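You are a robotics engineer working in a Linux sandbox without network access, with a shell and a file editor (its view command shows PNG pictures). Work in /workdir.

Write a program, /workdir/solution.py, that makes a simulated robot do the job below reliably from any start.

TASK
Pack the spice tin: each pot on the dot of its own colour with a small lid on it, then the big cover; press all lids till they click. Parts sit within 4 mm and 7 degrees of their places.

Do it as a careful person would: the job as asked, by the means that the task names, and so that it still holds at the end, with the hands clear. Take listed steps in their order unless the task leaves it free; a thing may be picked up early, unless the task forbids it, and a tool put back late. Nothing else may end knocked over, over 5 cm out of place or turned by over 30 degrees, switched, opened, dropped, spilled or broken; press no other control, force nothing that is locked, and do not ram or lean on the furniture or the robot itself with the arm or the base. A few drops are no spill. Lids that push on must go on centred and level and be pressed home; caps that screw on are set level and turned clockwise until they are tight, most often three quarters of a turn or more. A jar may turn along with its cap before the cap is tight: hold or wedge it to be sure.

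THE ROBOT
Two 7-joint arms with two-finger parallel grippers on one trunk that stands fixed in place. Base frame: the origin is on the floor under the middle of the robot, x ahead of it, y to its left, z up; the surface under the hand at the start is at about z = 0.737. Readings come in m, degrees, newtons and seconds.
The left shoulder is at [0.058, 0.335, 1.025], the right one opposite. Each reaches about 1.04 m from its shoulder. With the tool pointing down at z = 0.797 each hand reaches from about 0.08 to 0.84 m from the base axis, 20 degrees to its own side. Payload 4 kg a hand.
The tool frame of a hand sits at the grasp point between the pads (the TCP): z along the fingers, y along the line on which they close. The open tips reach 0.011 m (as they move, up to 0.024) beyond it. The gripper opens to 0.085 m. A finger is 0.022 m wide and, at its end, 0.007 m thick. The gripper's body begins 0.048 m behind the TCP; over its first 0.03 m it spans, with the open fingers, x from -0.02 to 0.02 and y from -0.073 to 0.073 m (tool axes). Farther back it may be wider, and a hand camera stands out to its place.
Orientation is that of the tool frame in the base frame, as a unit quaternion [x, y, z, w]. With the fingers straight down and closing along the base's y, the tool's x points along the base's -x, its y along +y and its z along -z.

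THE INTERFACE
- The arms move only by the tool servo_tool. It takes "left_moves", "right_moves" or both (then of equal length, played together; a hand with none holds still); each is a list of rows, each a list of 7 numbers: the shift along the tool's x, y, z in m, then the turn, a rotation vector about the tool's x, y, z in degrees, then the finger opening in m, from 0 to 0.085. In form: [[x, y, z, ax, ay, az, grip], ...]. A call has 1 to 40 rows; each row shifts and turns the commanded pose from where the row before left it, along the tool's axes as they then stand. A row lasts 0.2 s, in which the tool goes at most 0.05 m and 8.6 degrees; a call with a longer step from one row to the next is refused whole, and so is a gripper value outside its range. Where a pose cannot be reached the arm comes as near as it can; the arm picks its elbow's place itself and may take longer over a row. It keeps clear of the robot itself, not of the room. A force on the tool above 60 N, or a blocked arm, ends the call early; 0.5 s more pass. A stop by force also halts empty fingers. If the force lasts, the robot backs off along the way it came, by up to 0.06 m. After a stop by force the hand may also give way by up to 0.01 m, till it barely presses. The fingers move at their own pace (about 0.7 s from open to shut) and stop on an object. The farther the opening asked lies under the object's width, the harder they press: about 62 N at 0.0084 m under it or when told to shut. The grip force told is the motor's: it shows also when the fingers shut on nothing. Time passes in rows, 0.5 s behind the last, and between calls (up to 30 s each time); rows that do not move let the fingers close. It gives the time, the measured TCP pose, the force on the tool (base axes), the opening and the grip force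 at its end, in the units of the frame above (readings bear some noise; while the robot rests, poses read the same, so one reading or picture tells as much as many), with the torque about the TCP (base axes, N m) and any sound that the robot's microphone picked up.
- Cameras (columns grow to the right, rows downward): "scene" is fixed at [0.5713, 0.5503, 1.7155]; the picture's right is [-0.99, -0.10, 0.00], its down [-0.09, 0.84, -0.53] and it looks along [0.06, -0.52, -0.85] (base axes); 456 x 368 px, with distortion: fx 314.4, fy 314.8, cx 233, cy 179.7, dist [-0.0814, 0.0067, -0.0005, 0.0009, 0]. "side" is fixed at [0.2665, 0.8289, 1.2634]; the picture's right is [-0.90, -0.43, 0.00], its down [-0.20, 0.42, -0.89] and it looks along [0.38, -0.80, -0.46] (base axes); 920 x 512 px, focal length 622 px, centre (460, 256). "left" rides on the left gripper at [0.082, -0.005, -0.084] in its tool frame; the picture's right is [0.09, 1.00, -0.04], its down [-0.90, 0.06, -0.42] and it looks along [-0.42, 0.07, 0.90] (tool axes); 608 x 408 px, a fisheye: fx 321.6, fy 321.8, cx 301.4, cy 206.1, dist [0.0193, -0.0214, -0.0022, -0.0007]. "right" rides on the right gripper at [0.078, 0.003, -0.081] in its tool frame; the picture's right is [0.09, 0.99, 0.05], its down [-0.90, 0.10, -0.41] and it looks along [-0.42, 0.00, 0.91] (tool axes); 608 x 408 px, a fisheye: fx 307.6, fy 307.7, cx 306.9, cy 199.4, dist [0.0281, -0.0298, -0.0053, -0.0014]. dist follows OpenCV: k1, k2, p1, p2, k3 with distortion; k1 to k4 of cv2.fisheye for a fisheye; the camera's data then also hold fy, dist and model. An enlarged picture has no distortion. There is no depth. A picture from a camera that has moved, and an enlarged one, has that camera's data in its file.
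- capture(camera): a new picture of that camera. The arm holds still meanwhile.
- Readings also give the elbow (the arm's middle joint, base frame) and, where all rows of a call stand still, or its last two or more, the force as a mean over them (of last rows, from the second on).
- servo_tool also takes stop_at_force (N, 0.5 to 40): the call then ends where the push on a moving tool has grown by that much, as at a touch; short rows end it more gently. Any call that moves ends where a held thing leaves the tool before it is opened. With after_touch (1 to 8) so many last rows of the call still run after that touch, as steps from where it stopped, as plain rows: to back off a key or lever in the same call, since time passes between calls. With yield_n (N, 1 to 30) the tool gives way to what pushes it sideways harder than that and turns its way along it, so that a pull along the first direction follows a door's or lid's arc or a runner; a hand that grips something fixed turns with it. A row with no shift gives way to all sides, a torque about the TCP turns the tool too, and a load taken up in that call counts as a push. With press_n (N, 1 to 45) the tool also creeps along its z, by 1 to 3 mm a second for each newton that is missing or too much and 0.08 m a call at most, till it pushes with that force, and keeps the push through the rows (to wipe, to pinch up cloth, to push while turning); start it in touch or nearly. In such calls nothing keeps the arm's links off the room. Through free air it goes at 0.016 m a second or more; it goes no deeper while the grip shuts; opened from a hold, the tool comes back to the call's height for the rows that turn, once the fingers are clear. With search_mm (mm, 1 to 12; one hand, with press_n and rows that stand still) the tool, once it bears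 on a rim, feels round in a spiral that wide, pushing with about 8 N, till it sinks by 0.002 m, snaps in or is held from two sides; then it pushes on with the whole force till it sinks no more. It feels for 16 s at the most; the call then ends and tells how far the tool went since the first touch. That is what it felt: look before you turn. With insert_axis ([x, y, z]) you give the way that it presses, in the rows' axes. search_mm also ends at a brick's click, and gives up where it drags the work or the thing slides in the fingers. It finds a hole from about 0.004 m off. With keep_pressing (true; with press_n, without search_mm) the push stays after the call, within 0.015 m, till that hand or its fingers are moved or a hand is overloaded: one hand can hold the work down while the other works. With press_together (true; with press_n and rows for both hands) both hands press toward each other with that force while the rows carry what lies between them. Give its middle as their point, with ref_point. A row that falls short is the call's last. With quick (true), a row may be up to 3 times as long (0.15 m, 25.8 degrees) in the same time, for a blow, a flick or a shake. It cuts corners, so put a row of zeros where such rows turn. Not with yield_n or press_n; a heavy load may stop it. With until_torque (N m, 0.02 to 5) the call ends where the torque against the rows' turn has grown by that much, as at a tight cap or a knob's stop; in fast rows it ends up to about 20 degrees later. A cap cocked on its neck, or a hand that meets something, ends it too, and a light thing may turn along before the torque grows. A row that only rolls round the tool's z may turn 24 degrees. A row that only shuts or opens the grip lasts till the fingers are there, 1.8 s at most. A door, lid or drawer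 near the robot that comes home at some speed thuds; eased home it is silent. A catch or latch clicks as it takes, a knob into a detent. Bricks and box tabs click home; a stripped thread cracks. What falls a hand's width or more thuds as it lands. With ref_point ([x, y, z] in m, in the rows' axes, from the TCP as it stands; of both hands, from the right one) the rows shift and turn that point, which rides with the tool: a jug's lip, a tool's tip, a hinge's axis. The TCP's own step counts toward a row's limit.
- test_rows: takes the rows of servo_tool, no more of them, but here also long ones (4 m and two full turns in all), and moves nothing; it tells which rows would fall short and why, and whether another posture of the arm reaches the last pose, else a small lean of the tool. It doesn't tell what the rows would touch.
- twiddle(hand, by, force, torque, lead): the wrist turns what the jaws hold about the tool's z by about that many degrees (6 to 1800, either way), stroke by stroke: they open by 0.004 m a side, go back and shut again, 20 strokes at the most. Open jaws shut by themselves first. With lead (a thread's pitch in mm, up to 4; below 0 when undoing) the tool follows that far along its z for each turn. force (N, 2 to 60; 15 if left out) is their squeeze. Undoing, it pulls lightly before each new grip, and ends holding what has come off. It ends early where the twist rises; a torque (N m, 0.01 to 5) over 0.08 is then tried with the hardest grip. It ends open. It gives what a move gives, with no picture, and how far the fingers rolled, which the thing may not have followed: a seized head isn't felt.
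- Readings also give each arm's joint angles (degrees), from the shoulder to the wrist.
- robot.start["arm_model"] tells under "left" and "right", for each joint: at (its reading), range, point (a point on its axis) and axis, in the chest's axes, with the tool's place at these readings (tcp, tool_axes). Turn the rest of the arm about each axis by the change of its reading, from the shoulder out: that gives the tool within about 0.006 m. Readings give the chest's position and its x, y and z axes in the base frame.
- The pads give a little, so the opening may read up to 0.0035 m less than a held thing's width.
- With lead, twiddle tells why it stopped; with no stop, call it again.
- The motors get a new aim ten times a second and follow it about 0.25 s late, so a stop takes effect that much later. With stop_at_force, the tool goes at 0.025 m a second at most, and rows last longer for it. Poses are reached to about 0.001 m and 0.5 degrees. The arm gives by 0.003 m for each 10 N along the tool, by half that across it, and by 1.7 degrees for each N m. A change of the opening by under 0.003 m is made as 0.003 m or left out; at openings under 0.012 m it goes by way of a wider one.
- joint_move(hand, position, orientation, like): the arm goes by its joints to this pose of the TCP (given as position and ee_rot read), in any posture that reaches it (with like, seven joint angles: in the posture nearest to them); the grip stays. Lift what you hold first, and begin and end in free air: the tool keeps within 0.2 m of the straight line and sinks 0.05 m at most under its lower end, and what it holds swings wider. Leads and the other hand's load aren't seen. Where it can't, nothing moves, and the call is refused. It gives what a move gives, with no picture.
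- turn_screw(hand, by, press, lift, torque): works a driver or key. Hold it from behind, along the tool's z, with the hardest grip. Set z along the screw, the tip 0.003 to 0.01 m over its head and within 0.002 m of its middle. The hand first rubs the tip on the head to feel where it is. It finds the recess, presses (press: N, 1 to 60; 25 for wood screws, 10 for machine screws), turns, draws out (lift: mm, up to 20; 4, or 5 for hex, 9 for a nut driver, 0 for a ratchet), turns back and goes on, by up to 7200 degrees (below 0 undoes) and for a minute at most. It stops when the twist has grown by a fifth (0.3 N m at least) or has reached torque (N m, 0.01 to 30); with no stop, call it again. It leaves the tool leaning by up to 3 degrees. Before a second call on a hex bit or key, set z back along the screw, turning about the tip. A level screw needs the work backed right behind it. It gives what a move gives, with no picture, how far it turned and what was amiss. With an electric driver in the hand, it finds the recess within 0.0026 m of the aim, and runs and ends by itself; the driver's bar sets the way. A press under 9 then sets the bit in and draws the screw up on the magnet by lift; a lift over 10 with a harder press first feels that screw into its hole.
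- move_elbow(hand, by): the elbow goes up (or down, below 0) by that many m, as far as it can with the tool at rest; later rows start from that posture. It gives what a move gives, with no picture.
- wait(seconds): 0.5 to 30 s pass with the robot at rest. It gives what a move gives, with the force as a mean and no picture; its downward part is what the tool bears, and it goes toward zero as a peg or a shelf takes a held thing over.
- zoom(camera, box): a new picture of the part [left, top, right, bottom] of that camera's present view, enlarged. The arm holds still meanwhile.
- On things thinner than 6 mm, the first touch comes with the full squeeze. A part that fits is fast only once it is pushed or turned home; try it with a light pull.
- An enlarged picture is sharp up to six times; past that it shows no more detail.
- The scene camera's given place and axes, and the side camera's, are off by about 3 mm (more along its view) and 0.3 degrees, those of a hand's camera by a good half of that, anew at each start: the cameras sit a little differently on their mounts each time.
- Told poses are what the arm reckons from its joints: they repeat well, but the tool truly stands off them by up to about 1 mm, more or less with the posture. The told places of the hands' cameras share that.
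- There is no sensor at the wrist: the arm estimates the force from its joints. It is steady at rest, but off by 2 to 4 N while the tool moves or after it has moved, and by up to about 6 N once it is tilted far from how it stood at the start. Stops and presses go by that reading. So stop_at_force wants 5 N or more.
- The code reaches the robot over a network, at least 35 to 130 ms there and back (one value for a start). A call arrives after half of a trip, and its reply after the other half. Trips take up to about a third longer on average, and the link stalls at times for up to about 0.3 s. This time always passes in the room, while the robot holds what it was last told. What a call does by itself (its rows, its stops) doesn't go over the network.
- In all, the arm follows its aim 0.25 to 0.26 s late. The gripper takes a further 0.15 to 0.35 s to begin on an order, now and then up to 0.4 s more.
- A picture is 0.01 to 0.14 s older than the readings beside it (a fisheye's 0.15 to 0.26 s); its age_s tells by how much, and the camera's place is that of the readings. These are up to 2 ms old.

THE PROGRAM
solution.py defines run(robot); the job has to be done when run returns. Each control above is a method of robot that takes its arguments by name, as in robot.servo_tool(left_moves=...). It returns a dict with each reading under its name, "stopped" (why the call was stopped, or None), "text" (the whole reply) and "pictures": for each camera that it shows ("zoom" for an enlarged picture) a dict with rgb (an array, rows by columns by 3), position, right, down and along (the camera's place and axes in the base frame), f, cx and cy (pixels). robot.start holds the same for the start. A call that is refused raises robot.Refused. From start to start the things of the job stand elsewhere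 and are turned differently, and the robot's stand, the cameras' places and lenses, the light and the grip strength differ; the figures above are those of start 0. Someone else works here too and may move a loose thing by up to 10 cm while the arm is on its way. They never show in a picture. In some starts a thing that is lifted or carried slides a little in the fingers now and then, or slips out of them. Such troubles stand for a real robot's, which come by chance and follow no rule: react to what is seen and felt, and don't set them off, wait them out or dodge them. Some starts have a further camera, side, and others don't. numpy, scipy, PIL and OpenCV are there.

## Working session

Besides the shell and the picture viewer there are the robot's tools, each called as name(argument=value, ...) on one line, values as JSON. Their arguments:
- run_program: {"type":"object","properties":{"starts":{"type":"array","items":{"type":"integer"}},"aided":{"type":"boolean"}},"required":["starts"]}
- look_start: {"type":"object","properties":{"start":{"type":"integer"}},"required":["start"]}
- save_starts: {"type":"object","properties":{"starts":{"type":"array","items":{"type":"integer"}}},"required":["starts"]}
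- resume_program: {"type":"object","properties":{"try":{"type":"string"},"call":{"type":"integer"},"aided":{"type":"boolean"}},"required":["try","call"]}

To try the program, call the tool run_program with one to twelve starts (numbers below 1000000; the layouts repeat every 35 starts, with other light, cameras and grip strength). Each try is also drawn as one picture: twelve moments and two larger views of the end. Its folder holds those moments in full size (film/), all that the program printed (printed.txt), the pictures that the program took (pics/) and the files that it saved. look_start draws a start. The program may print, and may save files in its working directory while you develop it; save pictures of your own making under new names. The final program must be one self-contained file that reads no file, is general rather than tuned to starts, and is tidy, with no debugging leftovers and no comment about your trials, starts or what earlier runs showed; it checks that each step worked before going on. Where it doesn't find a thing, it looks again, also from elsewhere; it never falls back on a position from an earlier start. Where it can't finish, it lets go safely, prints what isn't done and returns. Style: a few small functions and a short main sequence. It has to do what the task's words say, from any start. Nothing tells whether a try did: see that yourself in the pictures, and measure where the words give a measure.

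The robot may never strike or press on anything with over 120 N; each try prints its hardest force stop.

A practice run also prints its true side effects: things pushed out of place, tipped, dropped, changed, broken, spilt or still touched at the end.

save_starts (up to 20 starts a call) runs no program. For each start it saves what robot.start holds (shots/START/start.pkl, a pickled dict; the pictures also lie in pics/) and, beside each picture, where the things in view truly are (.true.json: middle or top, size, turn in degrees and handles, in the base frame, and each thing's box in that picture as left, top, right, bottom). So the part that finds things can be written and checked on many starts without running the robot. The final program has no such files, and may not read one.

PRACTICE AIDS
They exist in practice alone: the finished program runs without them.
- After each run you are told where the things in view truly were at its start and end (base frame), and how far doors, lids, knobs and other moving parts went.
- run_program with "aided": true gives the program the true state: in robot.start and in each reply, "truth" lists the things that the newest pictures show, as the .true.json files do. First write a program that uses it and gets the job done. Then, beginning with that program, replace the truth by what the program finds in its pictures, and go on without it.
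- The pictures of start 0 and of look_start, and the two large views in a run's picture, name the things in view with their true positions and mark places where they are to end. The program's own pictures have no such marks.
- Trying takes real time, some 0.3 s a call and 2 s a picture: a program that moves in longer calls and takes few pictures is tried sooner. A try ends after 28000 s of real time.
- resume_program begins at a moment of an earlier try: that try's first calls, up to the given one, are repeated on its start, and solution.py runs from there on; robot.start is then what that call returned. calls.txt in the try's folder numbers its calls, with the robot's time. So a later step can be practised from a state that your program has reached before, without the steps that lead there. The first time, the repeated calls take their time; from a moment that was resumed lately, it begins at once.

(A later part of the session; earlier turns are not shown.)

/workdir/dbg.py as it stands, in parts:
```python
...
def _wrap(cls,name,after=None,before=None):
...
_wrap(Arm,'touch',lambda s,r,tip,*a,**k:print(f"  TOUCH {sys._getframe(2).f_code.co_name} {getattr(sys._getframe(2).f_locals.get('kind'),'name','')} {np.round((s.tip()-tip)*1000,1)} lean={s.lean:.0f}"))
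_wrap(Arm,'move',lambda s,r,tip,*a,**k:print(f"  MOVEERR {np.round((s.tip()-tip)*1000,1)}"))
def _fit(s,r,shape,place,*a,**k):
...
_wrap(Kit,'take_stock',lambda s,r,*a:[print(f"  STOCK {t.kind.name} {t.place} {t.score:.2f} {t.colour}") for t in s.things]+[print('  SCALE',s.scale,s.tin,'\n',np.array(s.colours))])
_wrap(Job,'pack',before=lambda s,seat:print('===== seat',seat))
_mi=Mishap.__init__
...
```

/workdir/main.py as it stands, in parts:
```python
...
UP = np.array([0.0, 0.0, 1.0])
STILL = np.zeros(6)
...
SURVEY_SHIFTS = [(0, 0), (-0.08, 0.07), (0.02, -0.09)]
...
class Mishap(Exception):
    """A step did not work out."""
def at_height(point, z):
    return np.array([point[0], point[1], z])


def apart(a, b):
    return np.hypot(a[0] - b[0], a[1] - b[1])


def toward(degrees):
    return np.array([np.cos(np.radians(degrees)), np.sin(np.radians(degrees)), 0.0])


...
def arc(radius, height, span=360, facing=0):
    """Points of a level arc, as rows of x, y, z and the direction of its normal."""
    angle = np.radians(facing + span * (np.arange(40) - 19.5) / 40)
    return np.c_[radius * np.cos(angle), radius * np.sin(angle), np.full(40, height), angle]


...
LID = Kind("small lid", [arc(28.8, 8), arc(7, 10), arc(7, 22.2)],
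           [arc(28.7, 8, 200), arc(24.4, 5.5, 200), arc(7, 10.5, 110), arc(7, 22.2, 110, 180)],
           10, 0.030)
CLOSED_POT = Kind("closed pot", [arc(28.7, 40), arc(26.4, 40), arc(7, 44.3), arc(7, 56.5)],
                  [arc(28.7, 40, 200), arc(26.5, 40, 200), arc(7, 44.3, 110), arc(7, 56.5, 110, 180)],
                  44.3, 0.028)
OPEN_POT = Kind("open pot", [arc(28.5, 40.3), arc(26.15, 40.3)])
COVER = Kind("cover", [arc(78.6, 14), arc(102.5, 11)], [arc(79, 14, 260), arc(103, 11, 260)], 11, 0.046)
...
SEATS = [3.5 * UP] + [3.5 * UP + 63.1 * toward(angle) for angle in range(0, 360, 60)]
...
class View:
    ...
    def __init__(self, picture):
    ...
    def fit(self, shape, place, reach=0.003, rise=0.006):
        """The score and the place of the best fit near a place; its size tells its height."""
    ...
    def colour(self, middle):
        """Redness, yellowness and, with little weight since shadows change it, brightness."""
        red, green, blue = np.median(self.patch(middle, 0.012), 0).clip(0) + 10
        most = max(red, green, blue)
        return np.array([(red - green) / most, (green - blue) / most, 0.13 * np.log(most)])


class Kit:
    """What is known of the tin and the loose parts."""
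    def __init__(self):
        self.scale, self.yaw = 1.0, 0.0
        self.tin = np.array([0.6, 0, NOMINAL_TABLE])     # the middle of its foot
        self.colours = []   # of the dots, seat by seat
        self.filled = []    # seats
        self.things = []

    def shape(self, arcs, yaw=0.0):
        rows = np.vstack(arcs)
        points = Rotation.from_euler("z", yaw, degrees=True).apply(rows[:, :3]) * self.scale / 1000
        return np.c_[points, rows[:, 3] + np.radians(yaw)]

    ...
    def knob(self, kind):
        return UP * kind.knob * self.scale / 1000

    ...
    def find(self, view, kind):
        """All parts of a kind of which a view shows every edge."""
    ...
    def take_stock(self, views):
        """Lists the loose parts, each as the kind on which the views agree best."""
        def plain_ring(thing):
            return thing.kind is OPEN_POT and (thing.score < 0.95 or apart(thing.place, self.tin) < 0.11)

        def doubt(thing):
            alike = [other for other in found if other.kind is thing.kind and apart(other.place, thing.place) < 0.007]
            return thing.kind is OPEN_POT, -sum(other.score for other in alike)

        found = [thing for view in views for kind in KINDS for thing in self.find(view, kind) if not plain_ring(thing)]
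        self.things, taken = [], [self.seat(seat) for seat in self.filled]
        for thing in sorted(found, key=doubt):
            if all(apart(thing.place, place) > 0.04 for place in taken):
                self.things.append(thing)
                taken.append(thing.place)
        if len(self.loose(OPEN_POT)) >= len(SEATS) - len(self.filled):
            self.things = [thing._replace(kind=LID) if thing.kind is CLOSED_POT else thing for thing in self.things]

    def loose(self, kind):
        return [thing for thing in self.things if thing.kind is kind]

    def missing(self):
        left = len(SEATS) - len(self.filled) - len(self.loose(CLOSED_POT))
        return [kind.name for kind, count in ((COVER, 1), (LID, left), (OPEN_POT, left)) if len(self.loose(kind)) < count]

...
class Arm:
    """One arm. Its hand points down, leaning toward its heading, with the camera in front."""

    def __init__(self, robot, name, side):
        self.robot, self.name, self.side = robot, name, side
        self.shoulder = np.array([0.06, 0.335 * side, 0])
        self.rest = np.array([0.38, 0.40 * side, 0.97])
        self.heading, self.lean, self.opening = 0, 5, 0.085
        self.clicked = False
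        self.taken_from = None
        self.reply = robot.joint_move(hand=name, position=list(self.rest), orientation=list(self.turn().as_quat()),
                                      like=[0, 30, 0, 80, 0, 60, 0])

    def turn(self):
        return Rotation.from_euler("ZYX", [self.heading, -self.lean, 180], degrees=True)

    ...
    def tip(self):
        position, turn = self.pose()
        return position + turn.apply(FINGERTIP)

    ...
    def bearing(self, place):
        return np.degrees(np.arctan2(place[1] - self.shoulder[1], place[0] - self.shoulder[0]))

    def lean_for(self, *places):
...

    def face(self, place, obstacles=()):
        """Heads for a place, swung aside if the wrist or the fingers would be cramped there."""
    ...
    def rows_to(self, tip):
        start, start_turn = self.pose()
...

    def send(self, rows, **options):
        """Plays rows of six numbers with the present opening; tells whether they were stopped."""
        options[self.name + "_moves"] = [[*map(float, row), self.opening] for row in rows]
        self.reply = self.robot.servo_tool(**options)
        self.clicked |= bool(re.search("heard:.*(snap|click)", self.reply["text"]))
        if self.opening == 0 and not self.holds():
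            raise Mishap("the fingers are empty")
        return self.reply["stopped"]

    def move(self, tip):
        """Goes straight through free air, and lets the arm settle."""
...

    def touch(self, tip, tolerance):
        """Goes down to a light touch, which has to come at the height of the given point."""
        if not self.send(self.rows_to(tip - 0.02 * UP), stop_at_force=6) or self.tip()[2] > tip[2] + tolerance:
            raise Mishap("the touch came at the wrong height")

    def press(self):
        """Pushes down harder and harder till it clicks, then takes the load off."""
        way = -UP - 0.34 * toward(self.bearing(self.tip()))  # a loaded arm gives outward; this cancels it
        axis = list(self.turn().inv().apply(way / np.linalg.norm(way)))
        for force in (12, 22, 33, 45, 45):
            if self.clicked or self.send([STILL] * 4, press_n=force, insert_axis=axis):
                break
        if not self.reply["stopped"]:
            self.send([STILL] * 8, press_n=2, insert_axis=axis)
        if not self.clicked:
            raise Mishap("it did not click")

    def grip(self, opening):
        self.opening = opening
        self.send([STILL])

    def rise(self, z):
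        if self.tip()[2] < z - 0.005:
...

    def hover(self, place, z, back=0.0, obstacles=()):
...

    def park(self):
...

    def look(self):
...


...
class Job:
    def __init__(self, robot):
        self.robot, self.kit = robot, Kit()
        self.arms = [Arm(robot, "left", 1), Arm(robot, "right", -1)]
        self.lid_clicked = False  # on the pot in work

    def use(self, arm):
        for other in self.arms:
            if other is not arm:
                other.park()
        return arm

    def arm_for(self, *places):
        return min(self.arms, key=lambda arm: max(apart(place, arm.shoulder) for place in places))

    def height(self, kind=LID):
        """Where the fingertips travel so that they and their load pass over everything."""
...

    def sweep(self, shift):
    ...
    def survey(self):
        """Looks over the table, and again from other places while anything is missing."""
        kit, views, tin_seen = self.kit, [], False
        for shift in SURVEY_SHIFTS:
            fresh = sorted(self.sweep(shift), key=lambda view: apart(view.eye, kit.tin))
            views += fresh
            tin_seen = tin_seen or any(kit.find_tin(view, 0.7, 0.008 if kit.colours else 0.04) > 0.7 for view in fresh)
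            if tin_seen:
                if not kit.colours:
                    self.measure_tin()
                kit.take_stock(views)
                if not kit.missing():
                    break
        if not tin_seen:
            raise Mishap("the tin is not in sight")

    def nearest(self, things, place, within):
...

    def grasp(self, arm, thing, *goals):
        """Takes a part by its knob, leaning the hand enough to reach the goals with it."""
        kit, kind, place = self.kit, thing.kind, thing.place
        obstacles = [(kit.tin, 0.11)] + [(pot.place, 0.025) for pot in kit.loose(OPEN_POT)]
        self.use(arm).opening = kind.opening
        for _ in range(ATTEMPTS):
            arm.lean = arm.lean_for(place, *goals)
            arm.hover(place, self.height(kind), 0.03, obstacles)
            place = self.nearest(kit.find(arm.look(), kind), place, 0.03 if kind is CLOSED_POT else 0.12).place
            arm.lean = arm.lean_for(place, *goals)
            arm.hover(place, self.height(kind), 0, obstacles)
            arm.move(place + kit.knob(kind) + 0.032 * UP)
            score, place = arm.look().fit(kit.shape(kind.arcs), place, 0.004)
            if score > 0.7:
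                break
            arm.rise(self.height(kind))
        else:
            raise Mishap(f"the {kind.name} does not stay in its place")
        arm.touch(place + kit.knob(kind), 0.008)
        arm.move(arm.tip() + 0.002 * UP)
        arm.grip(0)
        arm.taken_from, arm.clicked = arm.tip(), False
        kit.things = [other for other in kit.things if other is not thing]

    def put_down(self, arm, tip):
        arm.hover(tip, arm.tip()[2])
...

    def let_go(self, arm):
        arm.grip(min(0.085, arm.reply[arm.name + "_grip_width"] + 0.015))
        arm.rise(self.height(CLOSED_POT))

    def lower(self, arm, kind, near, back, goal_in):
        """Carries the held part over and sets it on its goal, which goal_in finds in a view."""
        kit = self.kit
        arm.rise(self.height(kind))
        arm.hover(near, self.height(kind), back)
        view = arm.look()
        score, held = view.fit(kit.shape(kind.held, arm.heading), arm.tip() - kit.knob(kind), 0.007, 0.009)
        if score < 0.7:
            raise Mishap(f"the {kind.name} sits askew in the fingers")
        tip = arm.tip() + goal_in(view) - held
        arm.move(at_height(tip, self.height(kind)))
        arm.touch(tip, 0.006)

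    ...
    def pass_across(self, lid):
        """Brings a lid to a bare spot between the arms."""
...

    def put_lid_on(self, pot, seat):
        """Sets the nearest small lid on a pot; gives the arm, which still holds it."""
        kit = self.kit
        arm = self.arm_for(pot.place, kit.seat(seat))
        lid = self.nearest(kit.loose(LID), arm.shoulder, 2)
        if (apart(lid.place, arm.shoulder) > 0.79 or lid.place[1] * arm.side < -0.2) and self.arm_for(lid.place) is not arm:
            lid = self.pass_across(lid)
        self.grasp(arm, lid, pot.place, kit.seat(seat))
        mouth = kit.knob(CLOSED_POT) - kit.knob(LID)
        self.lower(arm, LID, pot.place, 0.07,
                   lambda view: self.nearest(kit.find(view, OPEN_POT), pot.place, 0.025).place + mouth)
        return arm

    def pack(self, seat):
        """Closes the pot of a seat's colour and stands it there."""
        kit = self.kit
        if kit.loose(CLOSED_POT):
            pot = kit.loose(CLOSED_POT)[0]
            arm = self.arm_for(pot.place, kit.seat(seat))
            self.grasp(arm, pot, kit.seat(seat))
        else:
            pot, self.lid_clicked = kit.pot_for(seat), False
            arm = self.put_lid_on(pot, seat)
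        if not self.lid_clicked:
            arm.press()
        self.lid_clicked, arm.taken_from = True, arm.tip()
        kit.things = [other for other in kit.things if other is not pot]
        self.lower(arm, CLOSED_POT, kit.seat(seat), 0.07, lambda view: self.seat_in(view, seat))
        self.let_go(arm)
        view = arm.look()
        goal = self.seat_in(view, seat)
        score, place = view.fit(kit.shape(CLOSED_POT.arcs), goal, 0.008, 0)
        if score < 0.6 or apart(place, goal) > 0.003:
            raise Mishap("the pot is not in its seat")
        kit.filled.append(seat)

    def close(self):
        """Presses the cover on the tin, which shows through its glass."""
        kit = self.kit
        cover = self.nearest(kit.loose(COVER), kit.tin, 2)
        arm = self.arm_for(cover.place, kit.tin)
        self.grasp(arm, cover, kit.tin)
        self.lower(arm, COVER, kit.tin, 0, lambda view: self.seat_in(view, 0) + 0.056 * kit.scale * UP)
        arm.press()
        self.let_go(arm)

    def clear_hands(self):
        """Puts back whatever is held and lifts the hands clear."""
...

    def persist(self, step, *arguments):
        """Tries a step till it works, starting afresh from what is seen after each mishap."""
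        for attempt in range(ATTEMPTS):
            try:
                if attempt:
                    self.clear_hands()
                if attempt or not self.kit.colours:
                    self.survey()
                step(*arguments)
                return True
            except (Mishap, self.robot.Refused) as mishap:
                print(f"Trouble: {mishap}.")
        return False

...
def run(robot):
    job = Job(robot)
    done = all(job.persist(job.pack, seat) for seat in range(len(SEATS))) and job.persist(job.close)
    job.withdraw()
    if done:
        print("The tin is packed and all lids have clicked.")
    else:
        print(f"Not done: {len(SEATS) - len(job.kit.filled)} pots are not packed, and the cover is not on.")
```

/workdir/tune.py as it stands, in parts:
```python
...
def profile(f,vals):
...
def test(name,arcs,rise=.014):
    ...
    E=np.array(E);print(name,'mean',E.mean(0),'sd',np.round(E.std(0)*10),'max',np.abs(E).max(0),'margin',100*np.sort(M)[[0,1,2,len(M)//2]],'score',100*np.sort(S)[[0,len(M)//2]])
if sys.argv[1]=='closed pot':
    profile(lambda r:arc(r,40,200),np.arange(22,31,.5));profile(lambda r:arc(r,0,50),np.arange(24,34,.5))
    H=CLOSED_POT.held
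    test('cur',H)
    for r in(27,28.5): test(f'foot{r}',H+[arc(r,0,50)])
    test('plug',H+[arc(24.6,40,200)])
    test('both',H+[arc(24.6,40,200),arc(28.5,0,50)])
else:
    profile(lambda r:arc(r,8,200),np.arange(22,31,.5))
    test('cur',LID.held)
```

```bash
cd /workdir && export OMP_NUM_THREADS=1 OPENBLAS_NUM_THREADS=1 && python3 - <<'E'
s=open('tune.py').read()
i=s.index("if sys.argv[1]=='closed pot':")
s=s[:i]+'''if sys.argv[1]=='closed pot':
    profile(lambda r:arc(r,0,50),np.arange(21,27,.5))
    H=CLOSED_POT.held
    test('foot',H+[arc(24.2,0,50)])
    test('both',H+[arc(24.8,40,200),arc(24.2,0,50)])
    test('plug',H+[arc(24.8,40,200)])
    test('swap',[H[0],arc(24.8,40,200),arc(24.2,0,50)]+H[2:])
else:
    H=LID.held
    test('a',[arc(28.7,8,200),arc(24.9,8,200)]+H[2:])
    test('b',[arc(28.7,8,230),arc(24.4,5.5,230)]+H[2:])
'''
open('tune.py','w').write(s)
E
python3 tune.py "closed pot" > t1.txt & python3 tune.py "small lid"; wait; cat t1.txt
```

```text
a mean [ 0. -0. -0.] sd [4. 3. 5.] max [1.3 0.8 1.6] margin [11.6 15.3 16.  30.3] score [ 99.  132.4]
b mean [ 0.  -0.   0.1] sd [4. 3. 5.] max [1.3 0.8 1.6] margin [ 9.2 13.8 14.5 26.5] score [ 97.2 128.8]
21.0:0.32 21.5:0.39 22.0:0.50 22.5:0.65 23.0:0.80 23.5:0.90 24.0:0.94 24.5:0.90 25.0:0.71 25.5:0.43 26.0:0.17 26.5:0.02 
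foot mean [-0.2 -0.  -0.5] sd [ 7.  4. 14.] max [3.8 1.3 8.2] margin [-7.8 -6.6 -3.8 17. ] score [103.5 125.1]
both mean [ 0.   0.  -0.1] sd [ 5.  3. 10.] max [2.8 0.8 8.2] margin [ 2.2  3.4  4.3 19.7] score [102.  118.2]
plug mean [0.1 0.  0. ] sd [4. 3. 6.] max [1.  0.8 2. ] margin [ 4.9  8.8 12.1 24.6] score [108.6 123.9]
swap mean [-0.2  0.  -0.5] sd [ 7.  3. 13.] max [4.3 0.8 8.2] margin [-1.5  1.1  1.8 19.7] score [106.8 123.2]
```

```bash
cd /workdir && python3 - <<'E'
s=open('main.py').read()
def rep(a,b):
    global s
    assert s.count(a)==1,a
    s=s.replace(a,b)
def between(a,b,new):
    global s
    i=s.index(a);j=s.index(b,i);s=s[:i]+new+s[j:]
rep("[arc(28.7, 40, 200), arc(26.5, 40, 200), arc(7, 44.3, 110), arc(7, 56.5, 110, 180)]","[arc(r, 40, 200) for r in (28.7, 26.5, 24.6)] + [arc(7, 44.3, 110), arc(7, 56.5, 110, 180)]")
rep("arc(24.4, 5.5, 200)","arc(24.9, 8, 200)")
between("    def missing(self)","\n\n# ---",'''    def free_seats(self):
        return [seat for seat in range(len(SEATS)) if seat not in self.filled]

    def complete(self):
        left = len(self.free_seats()) - len(self.loose(CLOSED_POT))
        return self.loose(COVER) and min(len(self.loose(LID)), len(self.loose(OPEN_POT))) >= left

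    def next_pot(self):
        """The pot to go on with and its seat, from pairing open pots with free dots by colour."""
        seats = self.free_seats()
        pots = (self.loose(OPEN_POT) + self.loose(CLOSED_POT)[:1])[:len(seats)]
        if len(pots) < len(seats):
            raise Mishap("a pot is missing")
        misfit = [[np.sum((pot.colour - self.colours[seat]) ** 2) * (pot.kind is OPEN_POT) for pot in pots]
                  for seat in seats]
        pairs = [(pots[pot], seats[seat]) for seat, pot in zip(*linear_sum_assignment(misfit))]
        return min(pairs, key=lambda pair: pair[0].kind is OPEN_POT)
''')
rep(">= len(SEATS) - len(self.filled):",">= len(self.free_seats()):")
rep("def __init__(self, robot, name, side):\n        self.robot, self.name, self.side = robot, name, side","def __init__(self, robot, name, side, clicks):\n        self.robot, self.name, self.side, self.clicks = robot, name, side, clicks")
rep("        self.clicked = False\n","")
rep("""self.clicked |= bool(re.search("heard:.*(snap|click)", self.reply["text"]))""","""self.clicks += re.findall("heard:.*(snap|click)", self.reply["text"])""")
between("    def touch(","    def grip(",'''    def touch(self, tip, tolerance):
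        """Goes down to a light touch at a point; a stop above it may be friction, so it tries on."""
        for _ in range(2):
            if not self.send(self.rows_to(tip - 0.02 * UP), stop_at_force=7):
                raise Mishap("there was nothing to touch")
            if self.tip()[2] < tip[2] + tolerance:
                return
        raise Mishap("something is in the way")

    def press(self):
        """Pushes down harder and harder till it clicks, then takes the load off."""
        way = -UP - 0.34 * toward(self.bearing(self.tip()))  # a loaded arm gives outward; this cancels it
        axis = list(self.turn().inv().apply(way / np.linalg.norm(way)))
        for force in (12, 22, 33, 45, 45):
            if self.send([STILL] * 4, press_n=force, insert_axis=axis) or self.clicks:
                break
        if not self.reply["stopped"]:
            self.send([STILL] * 8, press_n=2, insert_axis=axis)
        if not self.clicks:
            raise Mishap("it did not click")

''')
rep("""        self.robot, self.kit = robot, Kit()
        self.arms = [Arm(robot, "left", 1), Arm(robot, "right", -1)]
        self.lid_clicked = False  # on the pot in work
""","""        self.robot, self.kit = robot, Kit()
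        self.clicks = []  # heard since the lid in work was fetched
        self.arms = [Arm(robot, "left", 1, self.clicks), Arm(robot, "right", -1, self.clicks)]
""")
rep("if not kit.missing():","if kit.complete():")
between("    def grasp(","    def let_go(",'''    def grasp(self, arm, thing, *goals):
        """Takes a part by its knob, leaning the hand enough to reach the goals with it."""
        kit, kind = self.kit, thing.kind
        obstacles = [(kit.tin, 0.11)] + [(pot.place, 0.025) for pot in kit.loose(OPEN_POT)]
        self.use(arm).opening, arm.lean = kind.opening, arm.lean_for(thing.place, *goals)
        arm.hover(thing.place, self.height(kind), 0.03, obstacles)
        place = self.nearest(kit.find(arm.look(), kind), thing.place, 0.035).place
        arm.move(at_height(place, self.height(kind)))
        arm.move(place + kit.knob(kind) + 0.032 * UP)
        score, place = arm.look().fit(kit.shape(kind.arcs), place, 0.004)
        if score < 0.7:
            raise Mishap(f"the {kind.name} has moved")
        arm.touch(place + kit.knob(kind), 0.01)
        arm.move(arm.tip() + 0.002 * UP)
        arm.grip(0)
        arm.taken_from = arm.tip()
        kit.things = [other for other in kit.things if other is not thing]

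    def put_down(self, arm, tip):
        arm.hover(tip, arm.tip()[2])
        with suppress(Mishap):
            arm.touch(tip, 0.01)
        self.let_go(arm)

''')
rep("arm.tip() - kit.knob(kind), 0.007, 0.009)","arm.tip() - kit.knob(kind) - 0.003 * UP, 0.009, 0.012)")
between("    def pack(","        kit.things = [other for other in kit.things if other is not pot]",'''    def pack(self):
        """Closes the next pot and stands it on the dot of its colour."""
        kit = self.kit
        pot, seat = kit.next_pot()
        arm = self.arm_for(pot.place, kit.seat(seat))
        if pot.kind is OPEN_POT:
            self.put_lid_on(arm, pot, seat)
        else:
            self.grasp(arm, pot, kit.seat(seat))
        if not self.clicks:
            arm.press()
        arm.taken_from = arm.tip()
''')
between("    def put_lid_on(","        lid = self.nearest",'''    def put_lid_on(self, arm, pot, seat):
        """Sets the nearest small lid on a pot, and keeps hold of it."""
        kit = self.kit
        self.clicks.clear()
''')
rep("        return arm\n\n    def pack","\n    def pack")
rep("        cover = self.nearest(","        self.clicks.clear()\n        cover = self.nearest(")
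rep("def persist(self, step, *arguments)","def persist(self, step)");rep("step(*arguments)","step()")
rep("job.persist(job.pack, seat) for seat in range(len(SEATS))","job.persist(job.pack) for _ in SEATS")
open('main.py','w').write(s)
s=open('dbg.py').read()
s=s.replace("before=lambda s,seat:print('===== seat',seat)","before=lambda s:print('===== filled',s.kit.filled)")
s=s.replace("""_wrap(Arm,'move',lambda s,r,tip,*a,**k:print(f"  MOVEERR {np.round((s.tip()-tip)*1000,1)}"))""","""_wrap(Arm,'move',lambda s,r,tip,*a,**k:np.linalg.norm(s.tip()-tip)>.003 and print(f"  MOVEERR {np.round((s.tip()-tip)*1000,1)}"))""")
open('dbg.py','w').write(s)
E
cat > exp2.py <<'E'
def _run(robot):
    job=Job(robot);kit=job.kit;job.survey();rng=np.random.default_rng(int(kit.tin[0]*1e6));out=[]
    pots=kit.loose(OPEN_POT)
    for lid,pot in zip(kit.loose(LID),pots):
        try:
            arm=job.arm_for(pot.place,kit.tin);goal=pot.place;back=.07
            if (apart(lid.place, arm.shoulder) > 0.79 or lid.place[1] * arm.side < -0.2) and job.arm_for(lid.place) is not arm:
                if rng.random()<.5: lid=job.pass_across(lid)
                else: arm=job.arm_for(lid.place);goal=np.array([.42,0,0])
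            job.grasp(arm,lid,goal);arm.rise(job.height())
            before=[t['centre'] for t in robot.capture(camera='scene')['truth'] if t['name']=='pot lid']
            arm.face(goal);rows=arm.rows_to(at_height(goal,job.height())-back*toward(arm.heading))
            n=rng.integers(0,max(1,len(rows)-1))
            arm.reply=robot.servo_tool(**{arm.name+'_moves':[[*map(float,r),0 if i<n else .022] for i,r in enumerate(rows)]});arm.opening=.03
            arm.rise(.95);arm.park()
            T=[t for t in robot.capture(camera='scene')['truth'] if t['name']=='pot lid' and all(np.linalg.norm(np.subtract(t['centre'],c))>.01 for c in before)]
            out.append([(t['tilt'],round(1000*(t['centre'][2]-kit.tin[2])),'TIN'*bool(apart(t['centre'],kit.tin)<.1)) for t in T])
        except Mishap as m: job.clear_hands()
    _TR.append(out)
    for sh in SURVEY_SHIFTS: job.sweep(sh)
_judge=lambda r:''
E
cat main.py dbg.py exp2.py > solution.py; python3 -c "import solution"
```

```text
(no output)
```

run_program(starts=[112,113,114,115], aided=true)

```text
start 112: the program ran to its end; ended at 251 s after 177 calls; force stops 0; side effects: spice lentil lid was dropped, not set down; picture: runs/014_start112/film.png
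truly, at the start (base frame, m): spice tin middle [0.673, 0.037, 0.767], turned -92.0 degrees; turmeric pot middle [0.573, 0.207, 0.758], turned 103.0 degrees; chilli pot middle [0.584, 0.315, 0.758], turned -139.0 degrees; coriander pot middle [0.693, 0.191, 0.758], turned -101.0 degrees; mustard pot middle [0.788, 0.232, 0.758], turned -176.0 degrees; salt pot middle [0.674, 0.302, 0.758], turned 139.0 degrees; cumin pot middle [0.758, 0.324, 0.758], turned -9.0 degrees; lentil pot middle [0.661, 0.396, 0.758], turned 37.0 degrees; pot lid middle [0.505, 0.214, 0.745], turned 50.0 degrees; pot lid middle [0.793, 0.422, 0.749], turned 114.0 degrees; pot lid middle [0.578, -0.154, 0.749], turned -167.0 degrees; pot lid middle [0.623, -0.238, 0.749], turned 24.0 degrees; pot lid middle [0.511, -0.306, 0.745], turned 100.0 degrees; pot lid middle [0.675, -0.145, 0.749], turned 179.0 degrees; pot lid middle [0.773, -0.115, 0.749], turned 133.0 degrees; tin cover middle [0.763, -0.263, 0.757], turned 118.0 degrees
truly, at the end (base frame, m): spice tin middle [0.673, 0.037, 0.767], turned -92.0 degrees; turmeric pot middle [0.573, 0.207, 0.758], turned 103.0 degrees; chilli pot middle [0.584, 0.315, 0.758], turned -139.0 degrees; coriander pot middle [0.693, 0.191, 0.758], turned -101.0 degrees; mustard pot middle [0.788, 0.232, 0.758], turned -176.0 degrees; salt pot middle [0.674, 0.302, 0.758], turned 138.0 degrees; cumin pot middle [0.758, 0.324, 0.758], turned -9.0 degrees; lentil pot middle [0.661, 0.396, 0.758], turned 37.0 degrees; pot lid middle [0.71, 0.351, 0.749], turned 28.0 degrees; pot lid middle [0.714, 0.411, 0.749], turned 111.0 degrees; pot lid middle [0.517, 0.275, 0.753], turned -150.0 degrees; pot lid middle [0.51, -0.17, 0.745], turned 83.0 degrees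; pot lid middle [0.452, -0.198, 0.745], turned 122.0 degrees; pot lid middle [0.64, -0.149, 0.751], turned -121.0 degrees; pot lid middle [0.756, -0.116, 0.749], turned -175.0 degrees; tin cover middle [0.766, -0.263, 0.757], turned 118.0 degrees
 F=[-0.3, 0.4, -1.0] w=0.0851 J=[38 26  3 84 -2 64  2] []
  LOOK 48
                                                                                                                                                                                                                                                                                                                                                                                                                                                                                                                                                                                                                                                                                                                                                                                                                                                                                                                                                                                                                                                                                                                                                                                                                                                                                                                                                                                                                                                                                                                                                                                                                                                                                                                                                                                                                                                                                                                                                                                                                                                                                                                                                                    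                                                                                                                                                                                                                        TROUBLES [[[(0, 13, ''), (150, 15, '')], [(0, 9, '')], [(24, 17, '')], [(0, 9, '')], [(0, 13, '')], [(0, 13, '')], [(0, 13, '')]]]

start 113: the program ran to its end; ended at 306 s after 208 calls; force stops 0; side effects: spice coriander lid was dropped, not set down; picture: runs/014_start113/film.png
truly, at the start (base frame, m): spice tin middle [0.691, 0.002, 0.776], turned -94.0 degrees; turmeric pot middle [0.674, 0.298, 0.767], turned -94.0 degrees; chilli pot middle [0.589, 0.192, 0.767], turned 36.0 degrees; coriander pot middle [0.668, 0.371, 0.767], turned -16.0 degrees; mustard pot middle [0.802, 0.215, 0.767], turned -134.0 degrees; salt pot middle [0.58, 0.267, 0.767], turned -121.0 degrees; cumin pot middle [0.718, 0.184, 0.767], turned -30.0 degrees; lentil pot middle [0.778, 0.291, 0.767], turned 144.0 degrees; pot lid middle [0.41, 0.282, 0.753], turned 140.0 degrees; pot lid middle [0.749, 0.398, 0.757], turned 84.0 degrees; pot lid middle [0.531, -0.225, 0.757], turned 160.0 degrees; pot lid middle [0.55, -0.286, 0.757], turned -177.0 degrees; pot lid middle [0.48, -0.381, 0.753], turned 48.0 degrees; pot lid middle [0.594, -0.207, 0.757], turned -130.0 degrees; pot lid middle [0.723, -0.154, 0.757], turned -20.0 degrees; tin cover middle [0.711, -0.305, 0.766], turned -123.0 degrees
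truly, at the end (base frame, m): spice tin middle [0.691, 0.002, 0.776], turned -94.0 degrees; turmeric pot middle [0.674, 0.298, 0.767], turned -94.0 degrees; chilli pot middle [0.589, 0.192, 0.767], turned 36.0 degrees; coriander pot middle [0.668, 0.371, 0.767], turned -16.0 degrees; mustard pot middle [0.802, 0.215, 0.767], turned -134.0 degrees; salt pot middle [0.58, 0.267, 0.767], turned -121.0 degrees; cumin pot middle [0.718, 0.184, 0.767], turned -30.0 degrees; lentil pot middle [0.778, 0.291, 0.767], turned 144.0 degrees; pot lid middle [0.541, 0.334, 0.764], turned 139.0 degrees; pot lid middle [0.67, 0.367, 0.797], turned 90.0 degrees; pot lid middle [0.458, 0.134, 0.753], turned -177.0 degrees; pot lid middle [0.427, -0.119, 0.753], turned -120.0 degrees; pot lid middle [0.4, -0.188, 0.753], turned 114.0 degrees; pot lid middle [0.517, 0.147, 0.753], turned -87.0 degrees; pot lid middle [0.525, -0.095, 0.753], turned -12.0 degrees; tin cover middle [0.711, -0.304, 0.766], turned -122.0 degrees
 F=[-0.8, 0.7, 0.0] w=0.0853 J=[42 26  9 84 -5 65  5] []
  LOOK 54
                                                                                                                                                                                                                                                                                                                                                                                                                                                                                                                                                                                                                                                                                                                                                                                                                                                                                                                                                                                                                                                                                                                                                                                                                                                                                                                                                            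                                                                                                                                                                                                                                                                                                                                                                                                                                                                                                                                                                                                                                                                                                                                                                                                                                                                                                                                                                                                                                TROUBLES [[[(0, 10, '')], [(0, 10, '')], [(0, 10, '')], [(17, 21, '')], [(0, 10, '')], [(0, 10, ''), (0, 10, '')], [(15, 54, '')]]]

start 114: the program ran to its end; ended at 336 s after 225 calls; force stops 0; side effects: spice cumin lid was dropped, not set down; picture: runs/014_start114/film.png
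truly, at the start (base frame, m): spice tin middle [0.7, 0.043, 0.782], turned -177.0 degrees; turmeric pot middle [0.656, -0.246, 0.773], turned -34.0 degrees; chilli pot middle [0.578, -0.345, 0.773], turned 21.0 degrees; coriander pot middle [0.583, -0.226, 0.773], turned 137.0 degrees; mustard pot middle [0.752, -0.223, 0.773], turned 42.0 degrees; salt pot middle [0.657, -0.131, 0.773], turned -78.0 degrees; cumin pot middle [0.744, -0.323, 0.773], turned 97.0 degrees; lentil pot middle [0.659, -0.335, 0.773], turned -34.0 degrees; pot lid middle [0.417, 0.271, 0.76], turned 133.0 degrees; pot lid middle [0.735, -0.148, 0.765], turned -34.0 degrees; pot lid middle [0.583, 0.443, 0.765], turned -105.0 degrees; pot lid middle [0.573, 0.351, 0.765], turned -172.0 degrees; pot lid middle [0.44, -0.243, 0.76], turned 146.0 degrees; pot lid middle [0.671, 0.426, 0.765], turned 111.0 degrees; pot lid middle [0.763, 0.413, 0.765], turned -128.0 degrees; tin cover middle [0.707, 0.281, 0.772], turned -77.0 degrees
truly, at the end (base frame, m): spice tin middle [0.7, 0.043, 0.782], turned -177.0 degrees; turmeric pot middle [0.653, -0.248, 0.773], turned -32.0 degrees; chilli pot middle [0.578, -0.345, 0.773], turned 20.0 degrees; coriander pot middle [0.583, -0.226, 0.773], turned 137.0 degrees; mustard pot middle [0.755, -0.223, 0.773], turned 41.0 degrees; salt pot middle [0.657, -0.13, 0.773], turned -77.0 degrees; cumin pot middle [0.744, -0.323, 0.773], turned 97.0 degrees; lentil pot middle [0.659, -0.335, 0.773], turned -34.0 degrees; pot lid middle [0.401, 0.189, 0.76], turned 129.0 degrees; pot lid middle [0.684, -0.184, 0.765], turned -106.0 degrees; pot lid middle [0.542, 0.004, 0.76], turned -144.0 degrees; pot lid middle [0.562, -0.163, 0.765], turned 128.0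 degrees; pot lid middle [0.571, -0.322, 0.803], turned 131.0 degrees; pot lid middle [0.479, 0.181, 0.76], turned 76.0 degrees; pot lid middle [0.485, -0.009, 0.76], turned 178.0 degrees; tin cover middle [0.707, 0.281, 0.772], turned -77.0 degrees
7 l=5  F=[-1.3, -1.5, -0.5] w=0.0853 J=[ 17  30 -30  83  17  66 -13] []
  LOOK 57
                                                                                                                                                                                                                                                                                                                                                                                                                                                                                                                                                                                                                                                                                                                                                                                                                                                                                                                                                                                                                                                                                                                                                                                                                                                                                                                                                                                                                                                                                                                                                                                                                                                                                                                                                                                                                                                                                                                                                                                                                                                                                                                                                    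                                                                                                                                                                                                                                        TROUBLES [[[(0, 12, '')], [(0, 12, '')], [(0, 17, '')], [(0, 12, '')], [(0, 12, '')], [(0, 55, '')], [(0, 17, '')]]]

start 115: the program ran to its end; ended at 256 s after 178 calls; force stops 0; side effects: spice salt lid was dropped, not set down; picture: runs/014_start115/film.png
truly, at the start (base frame, m): spice tin middle [0.666, 0.01, 0.769], turned -85.0 degrees; turmeric pot middle [0.733, 0.299, 0.759], turned -132.0 degrees; chilli pot middle [0.506, 0.181, 0.759], turned 155.0 degrees; coriander pot middle [0.513, 0.291, 0.759], turned 96.0 degrees; mustard pot middle [0.728, 0.226, 0.759], turned -40.0 degrees; salt pot middle [0.647, 0.197, 0.759], turned -1.0 degrees; cumin pot middle [0.594, 0.406, 0.759], turned 62.0 degrees; lentil pot middle [0.605, 0.3, 0.759], turned -85.0 degrees; pot lid middle [0.488, 0.412, 0.749], turned -80.0 degrees; pot lid middle [0.726, 0.415, 0.749], turned 131.0 degrees; pot lid middle [0.576, -0.172, 0.749], turned -165.0 degrees; pot lid middle [0.583, -0.269, 0.749], turned -46.0 degrees; pot lid middle [0.467, -0.246, 0.746], turned 82.0 degrees; pot lid middle [0.66, -0.183, 0.749], turned 59.0 degrees; pot lid middle [0.757, -0.165, 0.749], turned -95.0 degrees; tin cover middle [0.74, -0.317, 0.758], turned 109.0 degrees
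truly, at the end (base frame, m): 
OOK 47
r sweep>hover>move t=256.2 tip=[ 0.4702 -0.029   0.9606] h=37 l=5  F=[0.5, 0.2, 0.0] w=0.0851 J=[38 26  3 84 -2 65  2] []
  LOOK 48
                                                                                                                                                                                                                                                                                                                                                                                                                                                                                                                                                                                                                                                                                                                                                                                                                                                                                                                                                                                                                                                                                                                                                                                                                                                                                                                                                                                                                                                                                                                                                                                                                                                                                                                                                                                                                                                                                                                                                                                                                                                                                                                                                                                                                                                                                                                 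                                                                           TROUBLES [[[(0, 8, '')], [(0, 8, '')], [], [], [], [], []]]
```

```bash
cd /workdir && cat main.py dbg.py > solution.py
```

```text
(no output)
```

run_program(starts=[112,113,115,116,117,118,119,120,121,122,123,124], aided=true)

```text
start 112: the program ran to its end; ended at 408 s after 247 calls; force stops 0; side effects: none; picture: runs/015_start112/film.png
truly, at the start (base frame, m): spice tin middle [0.673, 0.037, 0.767], turned -92.0 degrees; turmeric pot middle [0.573, 0.207, 0.758], turned 103.0 degrees; chilli pot middle [0.584, 0.315, 0.758], turned -139.0 degrees; coriander pot middle [0.693, 0.191, 0.758], turned -101.0 degrees; mustard pot middle [0.788, 0.232, 0.758], turned -176.0 degrees; salt pot middle [0.674, 0.302, 0.758], turned 139.0 degrees; cumin pot middle [0.758, 0.324, 0.758], turned -9.0 degrees; lentil pot middle [0.661, 0.396, 0.758], turned 37.0 degrees; pot lid middle [0.505, 0.214, 0.745], turned 50.0 degrees; pot lid middle [0.793, 0.422, 0.749], turned 114.0 degrees; pot lid middle [0.578, -0.154, 0.749], turned -167.0 degrees; pot lid middle [0.623, -0.238, 0.749], turned 24.0 degrees; pot lid middle [0.511, -0.306, 0.745], turned 100.0 degrees; pot lid middle [0.675, -0.145, 0.749], turned 179.0 degrees; pot lid middle [0.773, -0.115, 0.749], turned 133.0 degrees; tin cover middle [0.763, -0.263, 0.757], turned 118.0 degrees
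truly, at the end (base frame, m): spice tin middle [0.673, 0.036, 0.767], turned -92.0 degrees; turmeric pot middle [0.673, 0.036, 0.758], turned 91.0 degrees; chilli pot middle [0.671, -0.025, 0.758], turned -168.0 degrees; coriander pot middle [0.725, 0.004, 0.758], turned -114.0 degrees; mustard pot middle [0.727, 0.065, 0.758], turned 171.0 degrees; salt pot middle [0.676, 0.097, 0.758], turned 121.0 degrees; cumin pot middle [0.622, 0.069, 0.758], turned -33.0 degrees; lentil pot middle [0.619, 0.008, 0.758], turned 0.0 degrees; pot lid middle [0.673, 0.036, 0.783], turned 39.0 degrees; pot lid middle [0.676, 0.097, 0.783], turned 85.0 degrees; pot lid middle [0.727, 0.065, 0.783], turned -147.0 degrees; pot lid middle [0.671, -0.025, 0.783], turned 72.0 degrees; pot lid middle [0.619, 0.008, 0.783], turned 158.0 degrees; pot lid middle [0.622, 0.069, 0.783], turned -169.0 degrees; pot lid middle [0.725, 0.004, 0.783], turned -176.0 degrees; tin cover middle [0.673, 0.036, 0.808], turned 143.0 degrees
4   2  17 115  -1  58   2] ['stops so far: 1']
The tin is packed and all lids have clicked.
                                                                                                                                                                                                                                                                                                                                                                                                                                                                                                                                                                                                                                                                                                                                                                                                                                                                                                                                                                                                                                                                                                                                                                                                                                                                                                                                     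                                                                                                                                                                                                                                                                                                                                                                                                                                                                                                                                                                                                                                                                                                                                                                                                                                                                                                                                                                                                                                                       TROUBLES [] OFF [0.0, 0.7, 0.4, 1.0, 1.3, 1.0, 0.6] LID [26, 26, 26, 26, 26, 26, 26] COVER 0.0 42.3 TILT []

start 113: the program ran to its end; ended at 605 s after 361 calls; force stops 0; side effects: none; picture: runs/015_start113/film.png
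truly, at the start (base frame, m): spice tin middle [0.691, 0.002, 0.776], turned -94.0 degrees; turmeric pot middle [0.674, 0.298, 0.767], turned -94.0 degrees; chilli pot middle [0.589, 0.192, 0.767], turned 36.0 degrees; coriander pot middle [0.668, 0.371, 0.767], turned -16.0 degrees; mustard pot middle [0.802, 0.215, 0.767], turned -134.0 degrees; salt pot middle [0.58, 0.267, 0.767], turned -121.0 degrees; cumin pot middle [0.718, 0.184, 0.767], turned -30.0 degrees; lentil pot middle [0.778, 0.291, 0.767], turned 144.0 degrees; pot lid middle [0.41, 0.282, 0.753], turned 140.0 degrees; pot lid middle [0.749, 0.398, 0.757], turned 84.0 degrees; pot lid middle [0.531, -0.225, 0.757], turned 160.0 degrees; pot lid middle [0.55, -0.286, 0.757], turned -177.0 degrees; pot lid middle [0.48, -0.381, 0.753], turned 48.0 degrees; pot lid middle [0.594, -0.207, 0.757], turned -130.0 degrees; pot lid middle [0.723, -0.154, 0.757], turned -20.0 degrees; tin cover middle [0.711, -0.305, 0.766], turned -123.0 degrees
truly, at the end (base frame, m): spice tin middle [0.69, 0.001, 0.776], turned -94.0 degrees; turmeric pot middle [0.689, 0.001, 0.767], turned -119.0 degrees; chilli pot middle [0.684, -0.064, 0.767], turned 18.0 degrees; coriander pot middle [0.744, -0.036, 0.767], turned -48.0 degrees; mustard pot middle [0.749, 0.031, 0.767], turned -148.0 degrees; salt pot middle [0.693, 0.068, 0.767], turned -136.0 degrees; cumin pot middle [0.634, 0.037, 0.767], turned -44.0 degrees; lentil pot middle [0.63, -0.029, 0.767], turned 114.0 degrees; pot lid middle [0.689, 0.001, 0.794], turned 118.0 degrees; pot lid middle [0.749, 0.031, 0.794], turned 58.0 degrees; pot lid middle [0.693, 0.068, 0.794], turned -144.0 degrees; pot lid middle [0.63, -0.029, 0.794], turned -125.0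 degrees; pot lid middle [0.744, -0.036, 0.794], turned 119.0 degrees; pot lid middle [0.634, 0.037, 0.794], turned -78.0 degrees; pot lid middle [0.684, -0.064, 0.794], turned 5.0 degrees; tin cover middle [0.69, 0.001, 0.821], turned -97.0 degrees
in is packed and all lids have clicked.
                                                                                                                                                                                                                                                                                                                                                                                                                                                                                                                                                                                                                                                                                                                                                                                                                                                                                                                                                                                                                                                                                                                                                                                                                                                                                                                                                                                                                                                                                                                                                                                                                                                                                                                                                                                                                                                                                                                                                                                                                                                                                                                                                                                              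                                                                                                                                                                                              TROUBLES ['something is in the way', 'the small lid has moved'] OFF [1.0, 1.9, 1.6, 1.7, 1.7, 0.7, 2.5] LID [25, 25, 25, 25, 25, 25, 25] COVER 0.0 42.4 TILT []

start 115: the program ran to its end; ended at 457 s after 270 calls; force stops 0; side effects: none; picture: runs/015_start115/film.png
truly, at the start (base frame, m): spice tin middle [0.666, 0.01, 0.769], turned -85.0 degrees; turmeric pot middle [0.733, 0.299, 0.759], turned -132.0 degrees; chilli pot middle [0.506, 0.181, 0.759], turned 155.0 degrees; coriander pot middle [0.513, 0.291, 0.759], turned 96.0 degrees; mustard pot middle [0.728, 0.226, 0.759], turned -40.0 degrees; salt pot middle [0.647, 0.197, 0.759], turned -1.0 degrees; cumin pot middle [0.594, 0.406, 0.759], turned 62.0 degrees; lentil pot middle [0.605, 0.3, 0.759], turned -85.0 degrees; pot lid middle [0.488, 0.412, 0.749], turned -80.0 degrees; pot lid middle [0.726, 0.415, 0.749], turned 131.0 degrees; pot lid middle [0.576, -0.172, 0.749], turned -165.0 degrees; pot lid middle [0.583, -0.269, 0.749], turned -46.0 degrees; pot lid middle [0.467, -0.246, 0.746], turned 82.0 degrees; pot lid middle [0.66, -0.183, 0.749], turned 59.0 degrees; pot lid middle [0.757, -0.165, 0.749], turned -95.0 degrees; tin cover middle [0.74, -0.317, 0.758], turned 109.0 degrees
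truly, at the end (base frame, m): spice tin middle [0.665, 0.01, 0.769], turned -85.0 degrees; turmeric pot middle [0.665, 0.01, 0.759], turned -157.0 degrees; chilli pot middle [0.671, -0.057, 0.759], turned 131.0 degrees; coriander pot middle [0.725, -0.018, 0.759], turned 73.0 degrees; mustard pot middle [0.72, 0.049, 0.759], turned -54.0 degrees; salt pot middle [0.659, 0.078, 0.759], turned -11.0 degrees; cumin pot middle [0.604, 0.039, 0.759], turned 26.0 degrees; lentil pot middle [0.61, -0.028, 0.759], turned -115.0 degrees; pot lid middle [0.665, 0.01, 0.787], turned -118.0 degrees; pot lid middle [0.725, -0.018, 0.787], turned 97.0 degrees; pot lid middle [0.659, 0.078, 0.787], turned -144.0 degrees; pot lid middle [0.61, -0.028, 0.787], turned -13.0 degrees; pot lid middle [0.72, 0.049, 0.787], turned 120.0 degrees; pot lid middle [0.604, 0.039, 0.787], turned 91.0 degrees; pot lid middle [0.671, -0.057, 0.787], turned -84.0 degrees; tin cover middle [0.665, 0.01, 0.815], turned 137.0 degrees
7] w=0.0421 J=[ -4   2   9 115   0  58   1] []
The tin is packed and all lids have clicked.
                                                                                                                                                                                                                                                                                                                                                                                                                                                                                                                                                                                                                                                                                                                                                                                                                                                                                                                                                                                                                                                                                                                                                                                                                                                                                                                                        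                                                                                                                                                                                                                                                                                                                                                                                                                                                                                                                                                                                                                                                                                                                                                                                                                                                                                                                                                                                                                                                    TROUBLES [] OFF [0.0, 1.5, 0.5, 0.6, 0.5, 0.9, 0.4] LID [26, 26, 26, 26, 26, 26, 26] COVER 0.0 43.2 TILT []

start 116: the program ran to its end; ended at 472 s after 279 calls; force stops 0; side effects: none; picture: runs/015_start116/film.png
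truly, at the start (base frame, m): spice tin middle [0.602, -0.061, 0.78], turned 76.0 degrees; turmeric pot middle [0.521, 0.165, 0.77], turned 167.0 degrees; chilli pot middle [0.758, 0.241, 0.77], turned 10.0 degrees; coriander pot middle [0.665, 0.329, 0.77], turned 5.0 degrees; mustard pot middle [0.741, 0.15, 0.77], turned -49.0 degrees; salt pot middle [0.532, 0.251, 0.77], turned 90.0 degrees; cumin pot middle [0.623, 0.123, 0.77], turned -84.0 degrees; lentil pot middle [0.654, 0.218, 0.77], turned -5.0 degrees; pot lid middle [0.54, 0.328, 0.761], turned 4.0 degrees; pot lid middle [0.767, 0.315, 0.761], turned 116.0 degrees; pot lid middle [0.505, -0.263, 0.761], turned 143.0 degrees; pot lid middle [0.502, -0.351, 0.761], turned 173.0 degrees; pot lid middle [0.528, -0.445, 0.761], turned -119.0 degrees; pot lid middle [0.585, -0.258, 0.761], turned -52.0 degrees; pot lid middle [0.704, -0.198, 0.761], turned 160.0 degrees; tin cover middle [0.69, -0.368, 0.769], turned 17.0 degrees
truly, at the end (base frame, m): spice tin middle [0.602, -0.061, 0.78], turned 76.0 degrees; turmeric pot middle [0.603, -0.062, 0.77], turned 152.0 degrees; chilli pot middle [0.619, 0.002, 0.77], turned -13.0 degrees; coriander pot middle [0.557, -0.016, 0.77], turned -30.0 degrees; mustard pot middle [0.541, -0.079, 0.77], turned -74.0 degrees; salt pot middle [0.588, -0.123, 0.77], turned 59.0 degrees; cumin pot middle [0.65, -0.105, 0.77], turned -101.0 degrees; lentil pot middle [0.665, -0.043, 0.77], turned -26.0 degrees; pot lid middle [0.603, -0.062, 0.796], turned -30.0 degrees; pot lid middle [0.665, -0.043, 0.796], turned 95.0 degrees; pot lid middle [0.619, 0.002, 0.796], turned -163.0 degrees; pot lid middle [0.541, -0.079, 0.796], turned -132.0 degrees; pot lid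 middle [0.65, -0.105, 0.796], turned -83.0 degrees; pot lid middle [0.557, -0.016, 0.796], turned -3.0 degrees; pot lid middle [0.588, -0.123, 0.796], turned -161.0 degrees; tin cover middle [0.602, -0.061, 0.823], turned 46.0 degrees
4] w=0.0408 J=[  2   2  16 115  -2  58   3] []
The tin is packed and all lids have clicked.
                                                                                                                                                                                                                                                                                                                                                                                                                                                                                                                                                                                                                                                                                                                                                                                                                                                                                                                                                                                                                                                                                                                                                                                                                                                                                                                                                                                                                                                                                                                                                                                                                                                                                                                                                                                                                                                                                                                                                                                                                                                                                                                                                        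                                                                                                                                                                                                                                    TROUBLES [] OFF [1.4, 1.6, 1.3, 1.9, 1.7, 0.7, 1.3] LID [25, 25, 25, 25, 25, 25, 25] COVER 0.0 42.1 TILT []

start 117: the program ran to its end; ended at 433 s after 257 calls; force stops 0; side effects: none; picture: runs/015_start117/film.png
truly, at the start (base frame, m): spice tin middle [0.7, -0.067, 0.772], turned -22.0 degrees; turmeric pot middle [0.671, 0.258, 0.763], turned -4.0 degrees; chilli pot middle [0.739, 0.115, 0.763], turned -80.0 degrees; coriander pot middle [0.722, 0.327, 0.763], turned -56.0 degrees; mustard pot middle [0.783, 0.207, 0.763], turned -18.0 degrees; salt pot middle [0.583, 0.264, 0.763], turned -140.0 degrees; cumin pot middle [0.643, 0.147, 0.763], turned -96.0 degrees; lentil pot middle [0.553, 0.169, 0.763], turned 174.0 degrees; pot lid middle [0.387, 0.203, 0.751], turned -18.0 degrees; pot lid middle [0.829, 0.287, 0.755], turned -131.0 degrees; pot lid middle [0.496, -0.267, 0.755], turned 1.0 degrees; pot lid middle [0.515, -0.366, 0.755], turned 101.0 degrees; pot lid middle [0.388, -0.367, 0.751], turned 54.0 degrees; pot lid middle [0.612, -0.265, 0.755], turned -51.0 degrees; pot lid middle [0.711, -0.213, 0.755], turned 117.0 degrees; tin cover middle [0.678, -0.403, 0.762], turned 37.0 degrees
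truly, at the end (base frame, m): spice tin middle [0.702, -0.068, 0.772], turned -22.0 degrees; turmeric pot middle [0.702, -0.067, 0.763], turned -28.0 degrees; chilli pot middle [0.758, -0.091, 0.763], turned -94.0 degrees; coriander pot middle [0.749, -0.03, 0.763], turned -83.0 degrees; mustard pot middle [0.694, -0.007, 0.763], turned -36.0 degrees; salt pot middle [0.645, -0.044, 0.763], turned -165.0 degrees; cumin pot middle [0.653, -0.105, 0.763], turned -115.0 degrees; lentil pot middle [0.71, -0.129, 0.763], turned 146.0 degrees; pot lid middle [0.702, -0.067, 0.788], turned -28.0 degrees; pot lid middle [0.694, -0.007, 0.788], turned -155.0 degrees; pot lid middle [0.749, -0.03, 0.788], turned 54.0 degrees; pot lid middle [0.653, -0.105, 0.788], turned 156.0 degrees; pot lid middle [0.758, -0.091, 0.788], turned 8.0 degrees; pot lid middle [0.645, -0.044, 0.788], turned 1.0 degrees; pot lid middle [0.71, -0.129, 0.788], turned 84.0 degrees; tin cover middle [0.702, -0.068, 0.814], turned 66.0 degrees
6] w=0.0403 J=[ 11   2  25 115  -2  58   3] []
The tin is packed and all lids have clicked.
                                                                                                                                                                                                                                                                                                                                                                                                                                                                                                                                                                                                                                                                                                                                                                                                                                                                                                                                                                                                                                                                                                                                                                                                                                                                                                                              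                                                                                                                                                                                                                                                                                                                                                                                                                                                                                                                                                                                                                                                                                                                                                                                                                                                                                                                                                                                                                                                              TROUBLES [] OFF [1.0, 1.8, 0.7, 0.9, 1.1, 0.7, 1.4] LID [26, 26, 26, 26, 26, 26, 26] COVER 0.0 43.1 TILT []

start 118: the program ran to its end; ended at 511 s after 308 calls; force stops 0; side effects: none; picture: runs/015_start118/film.png
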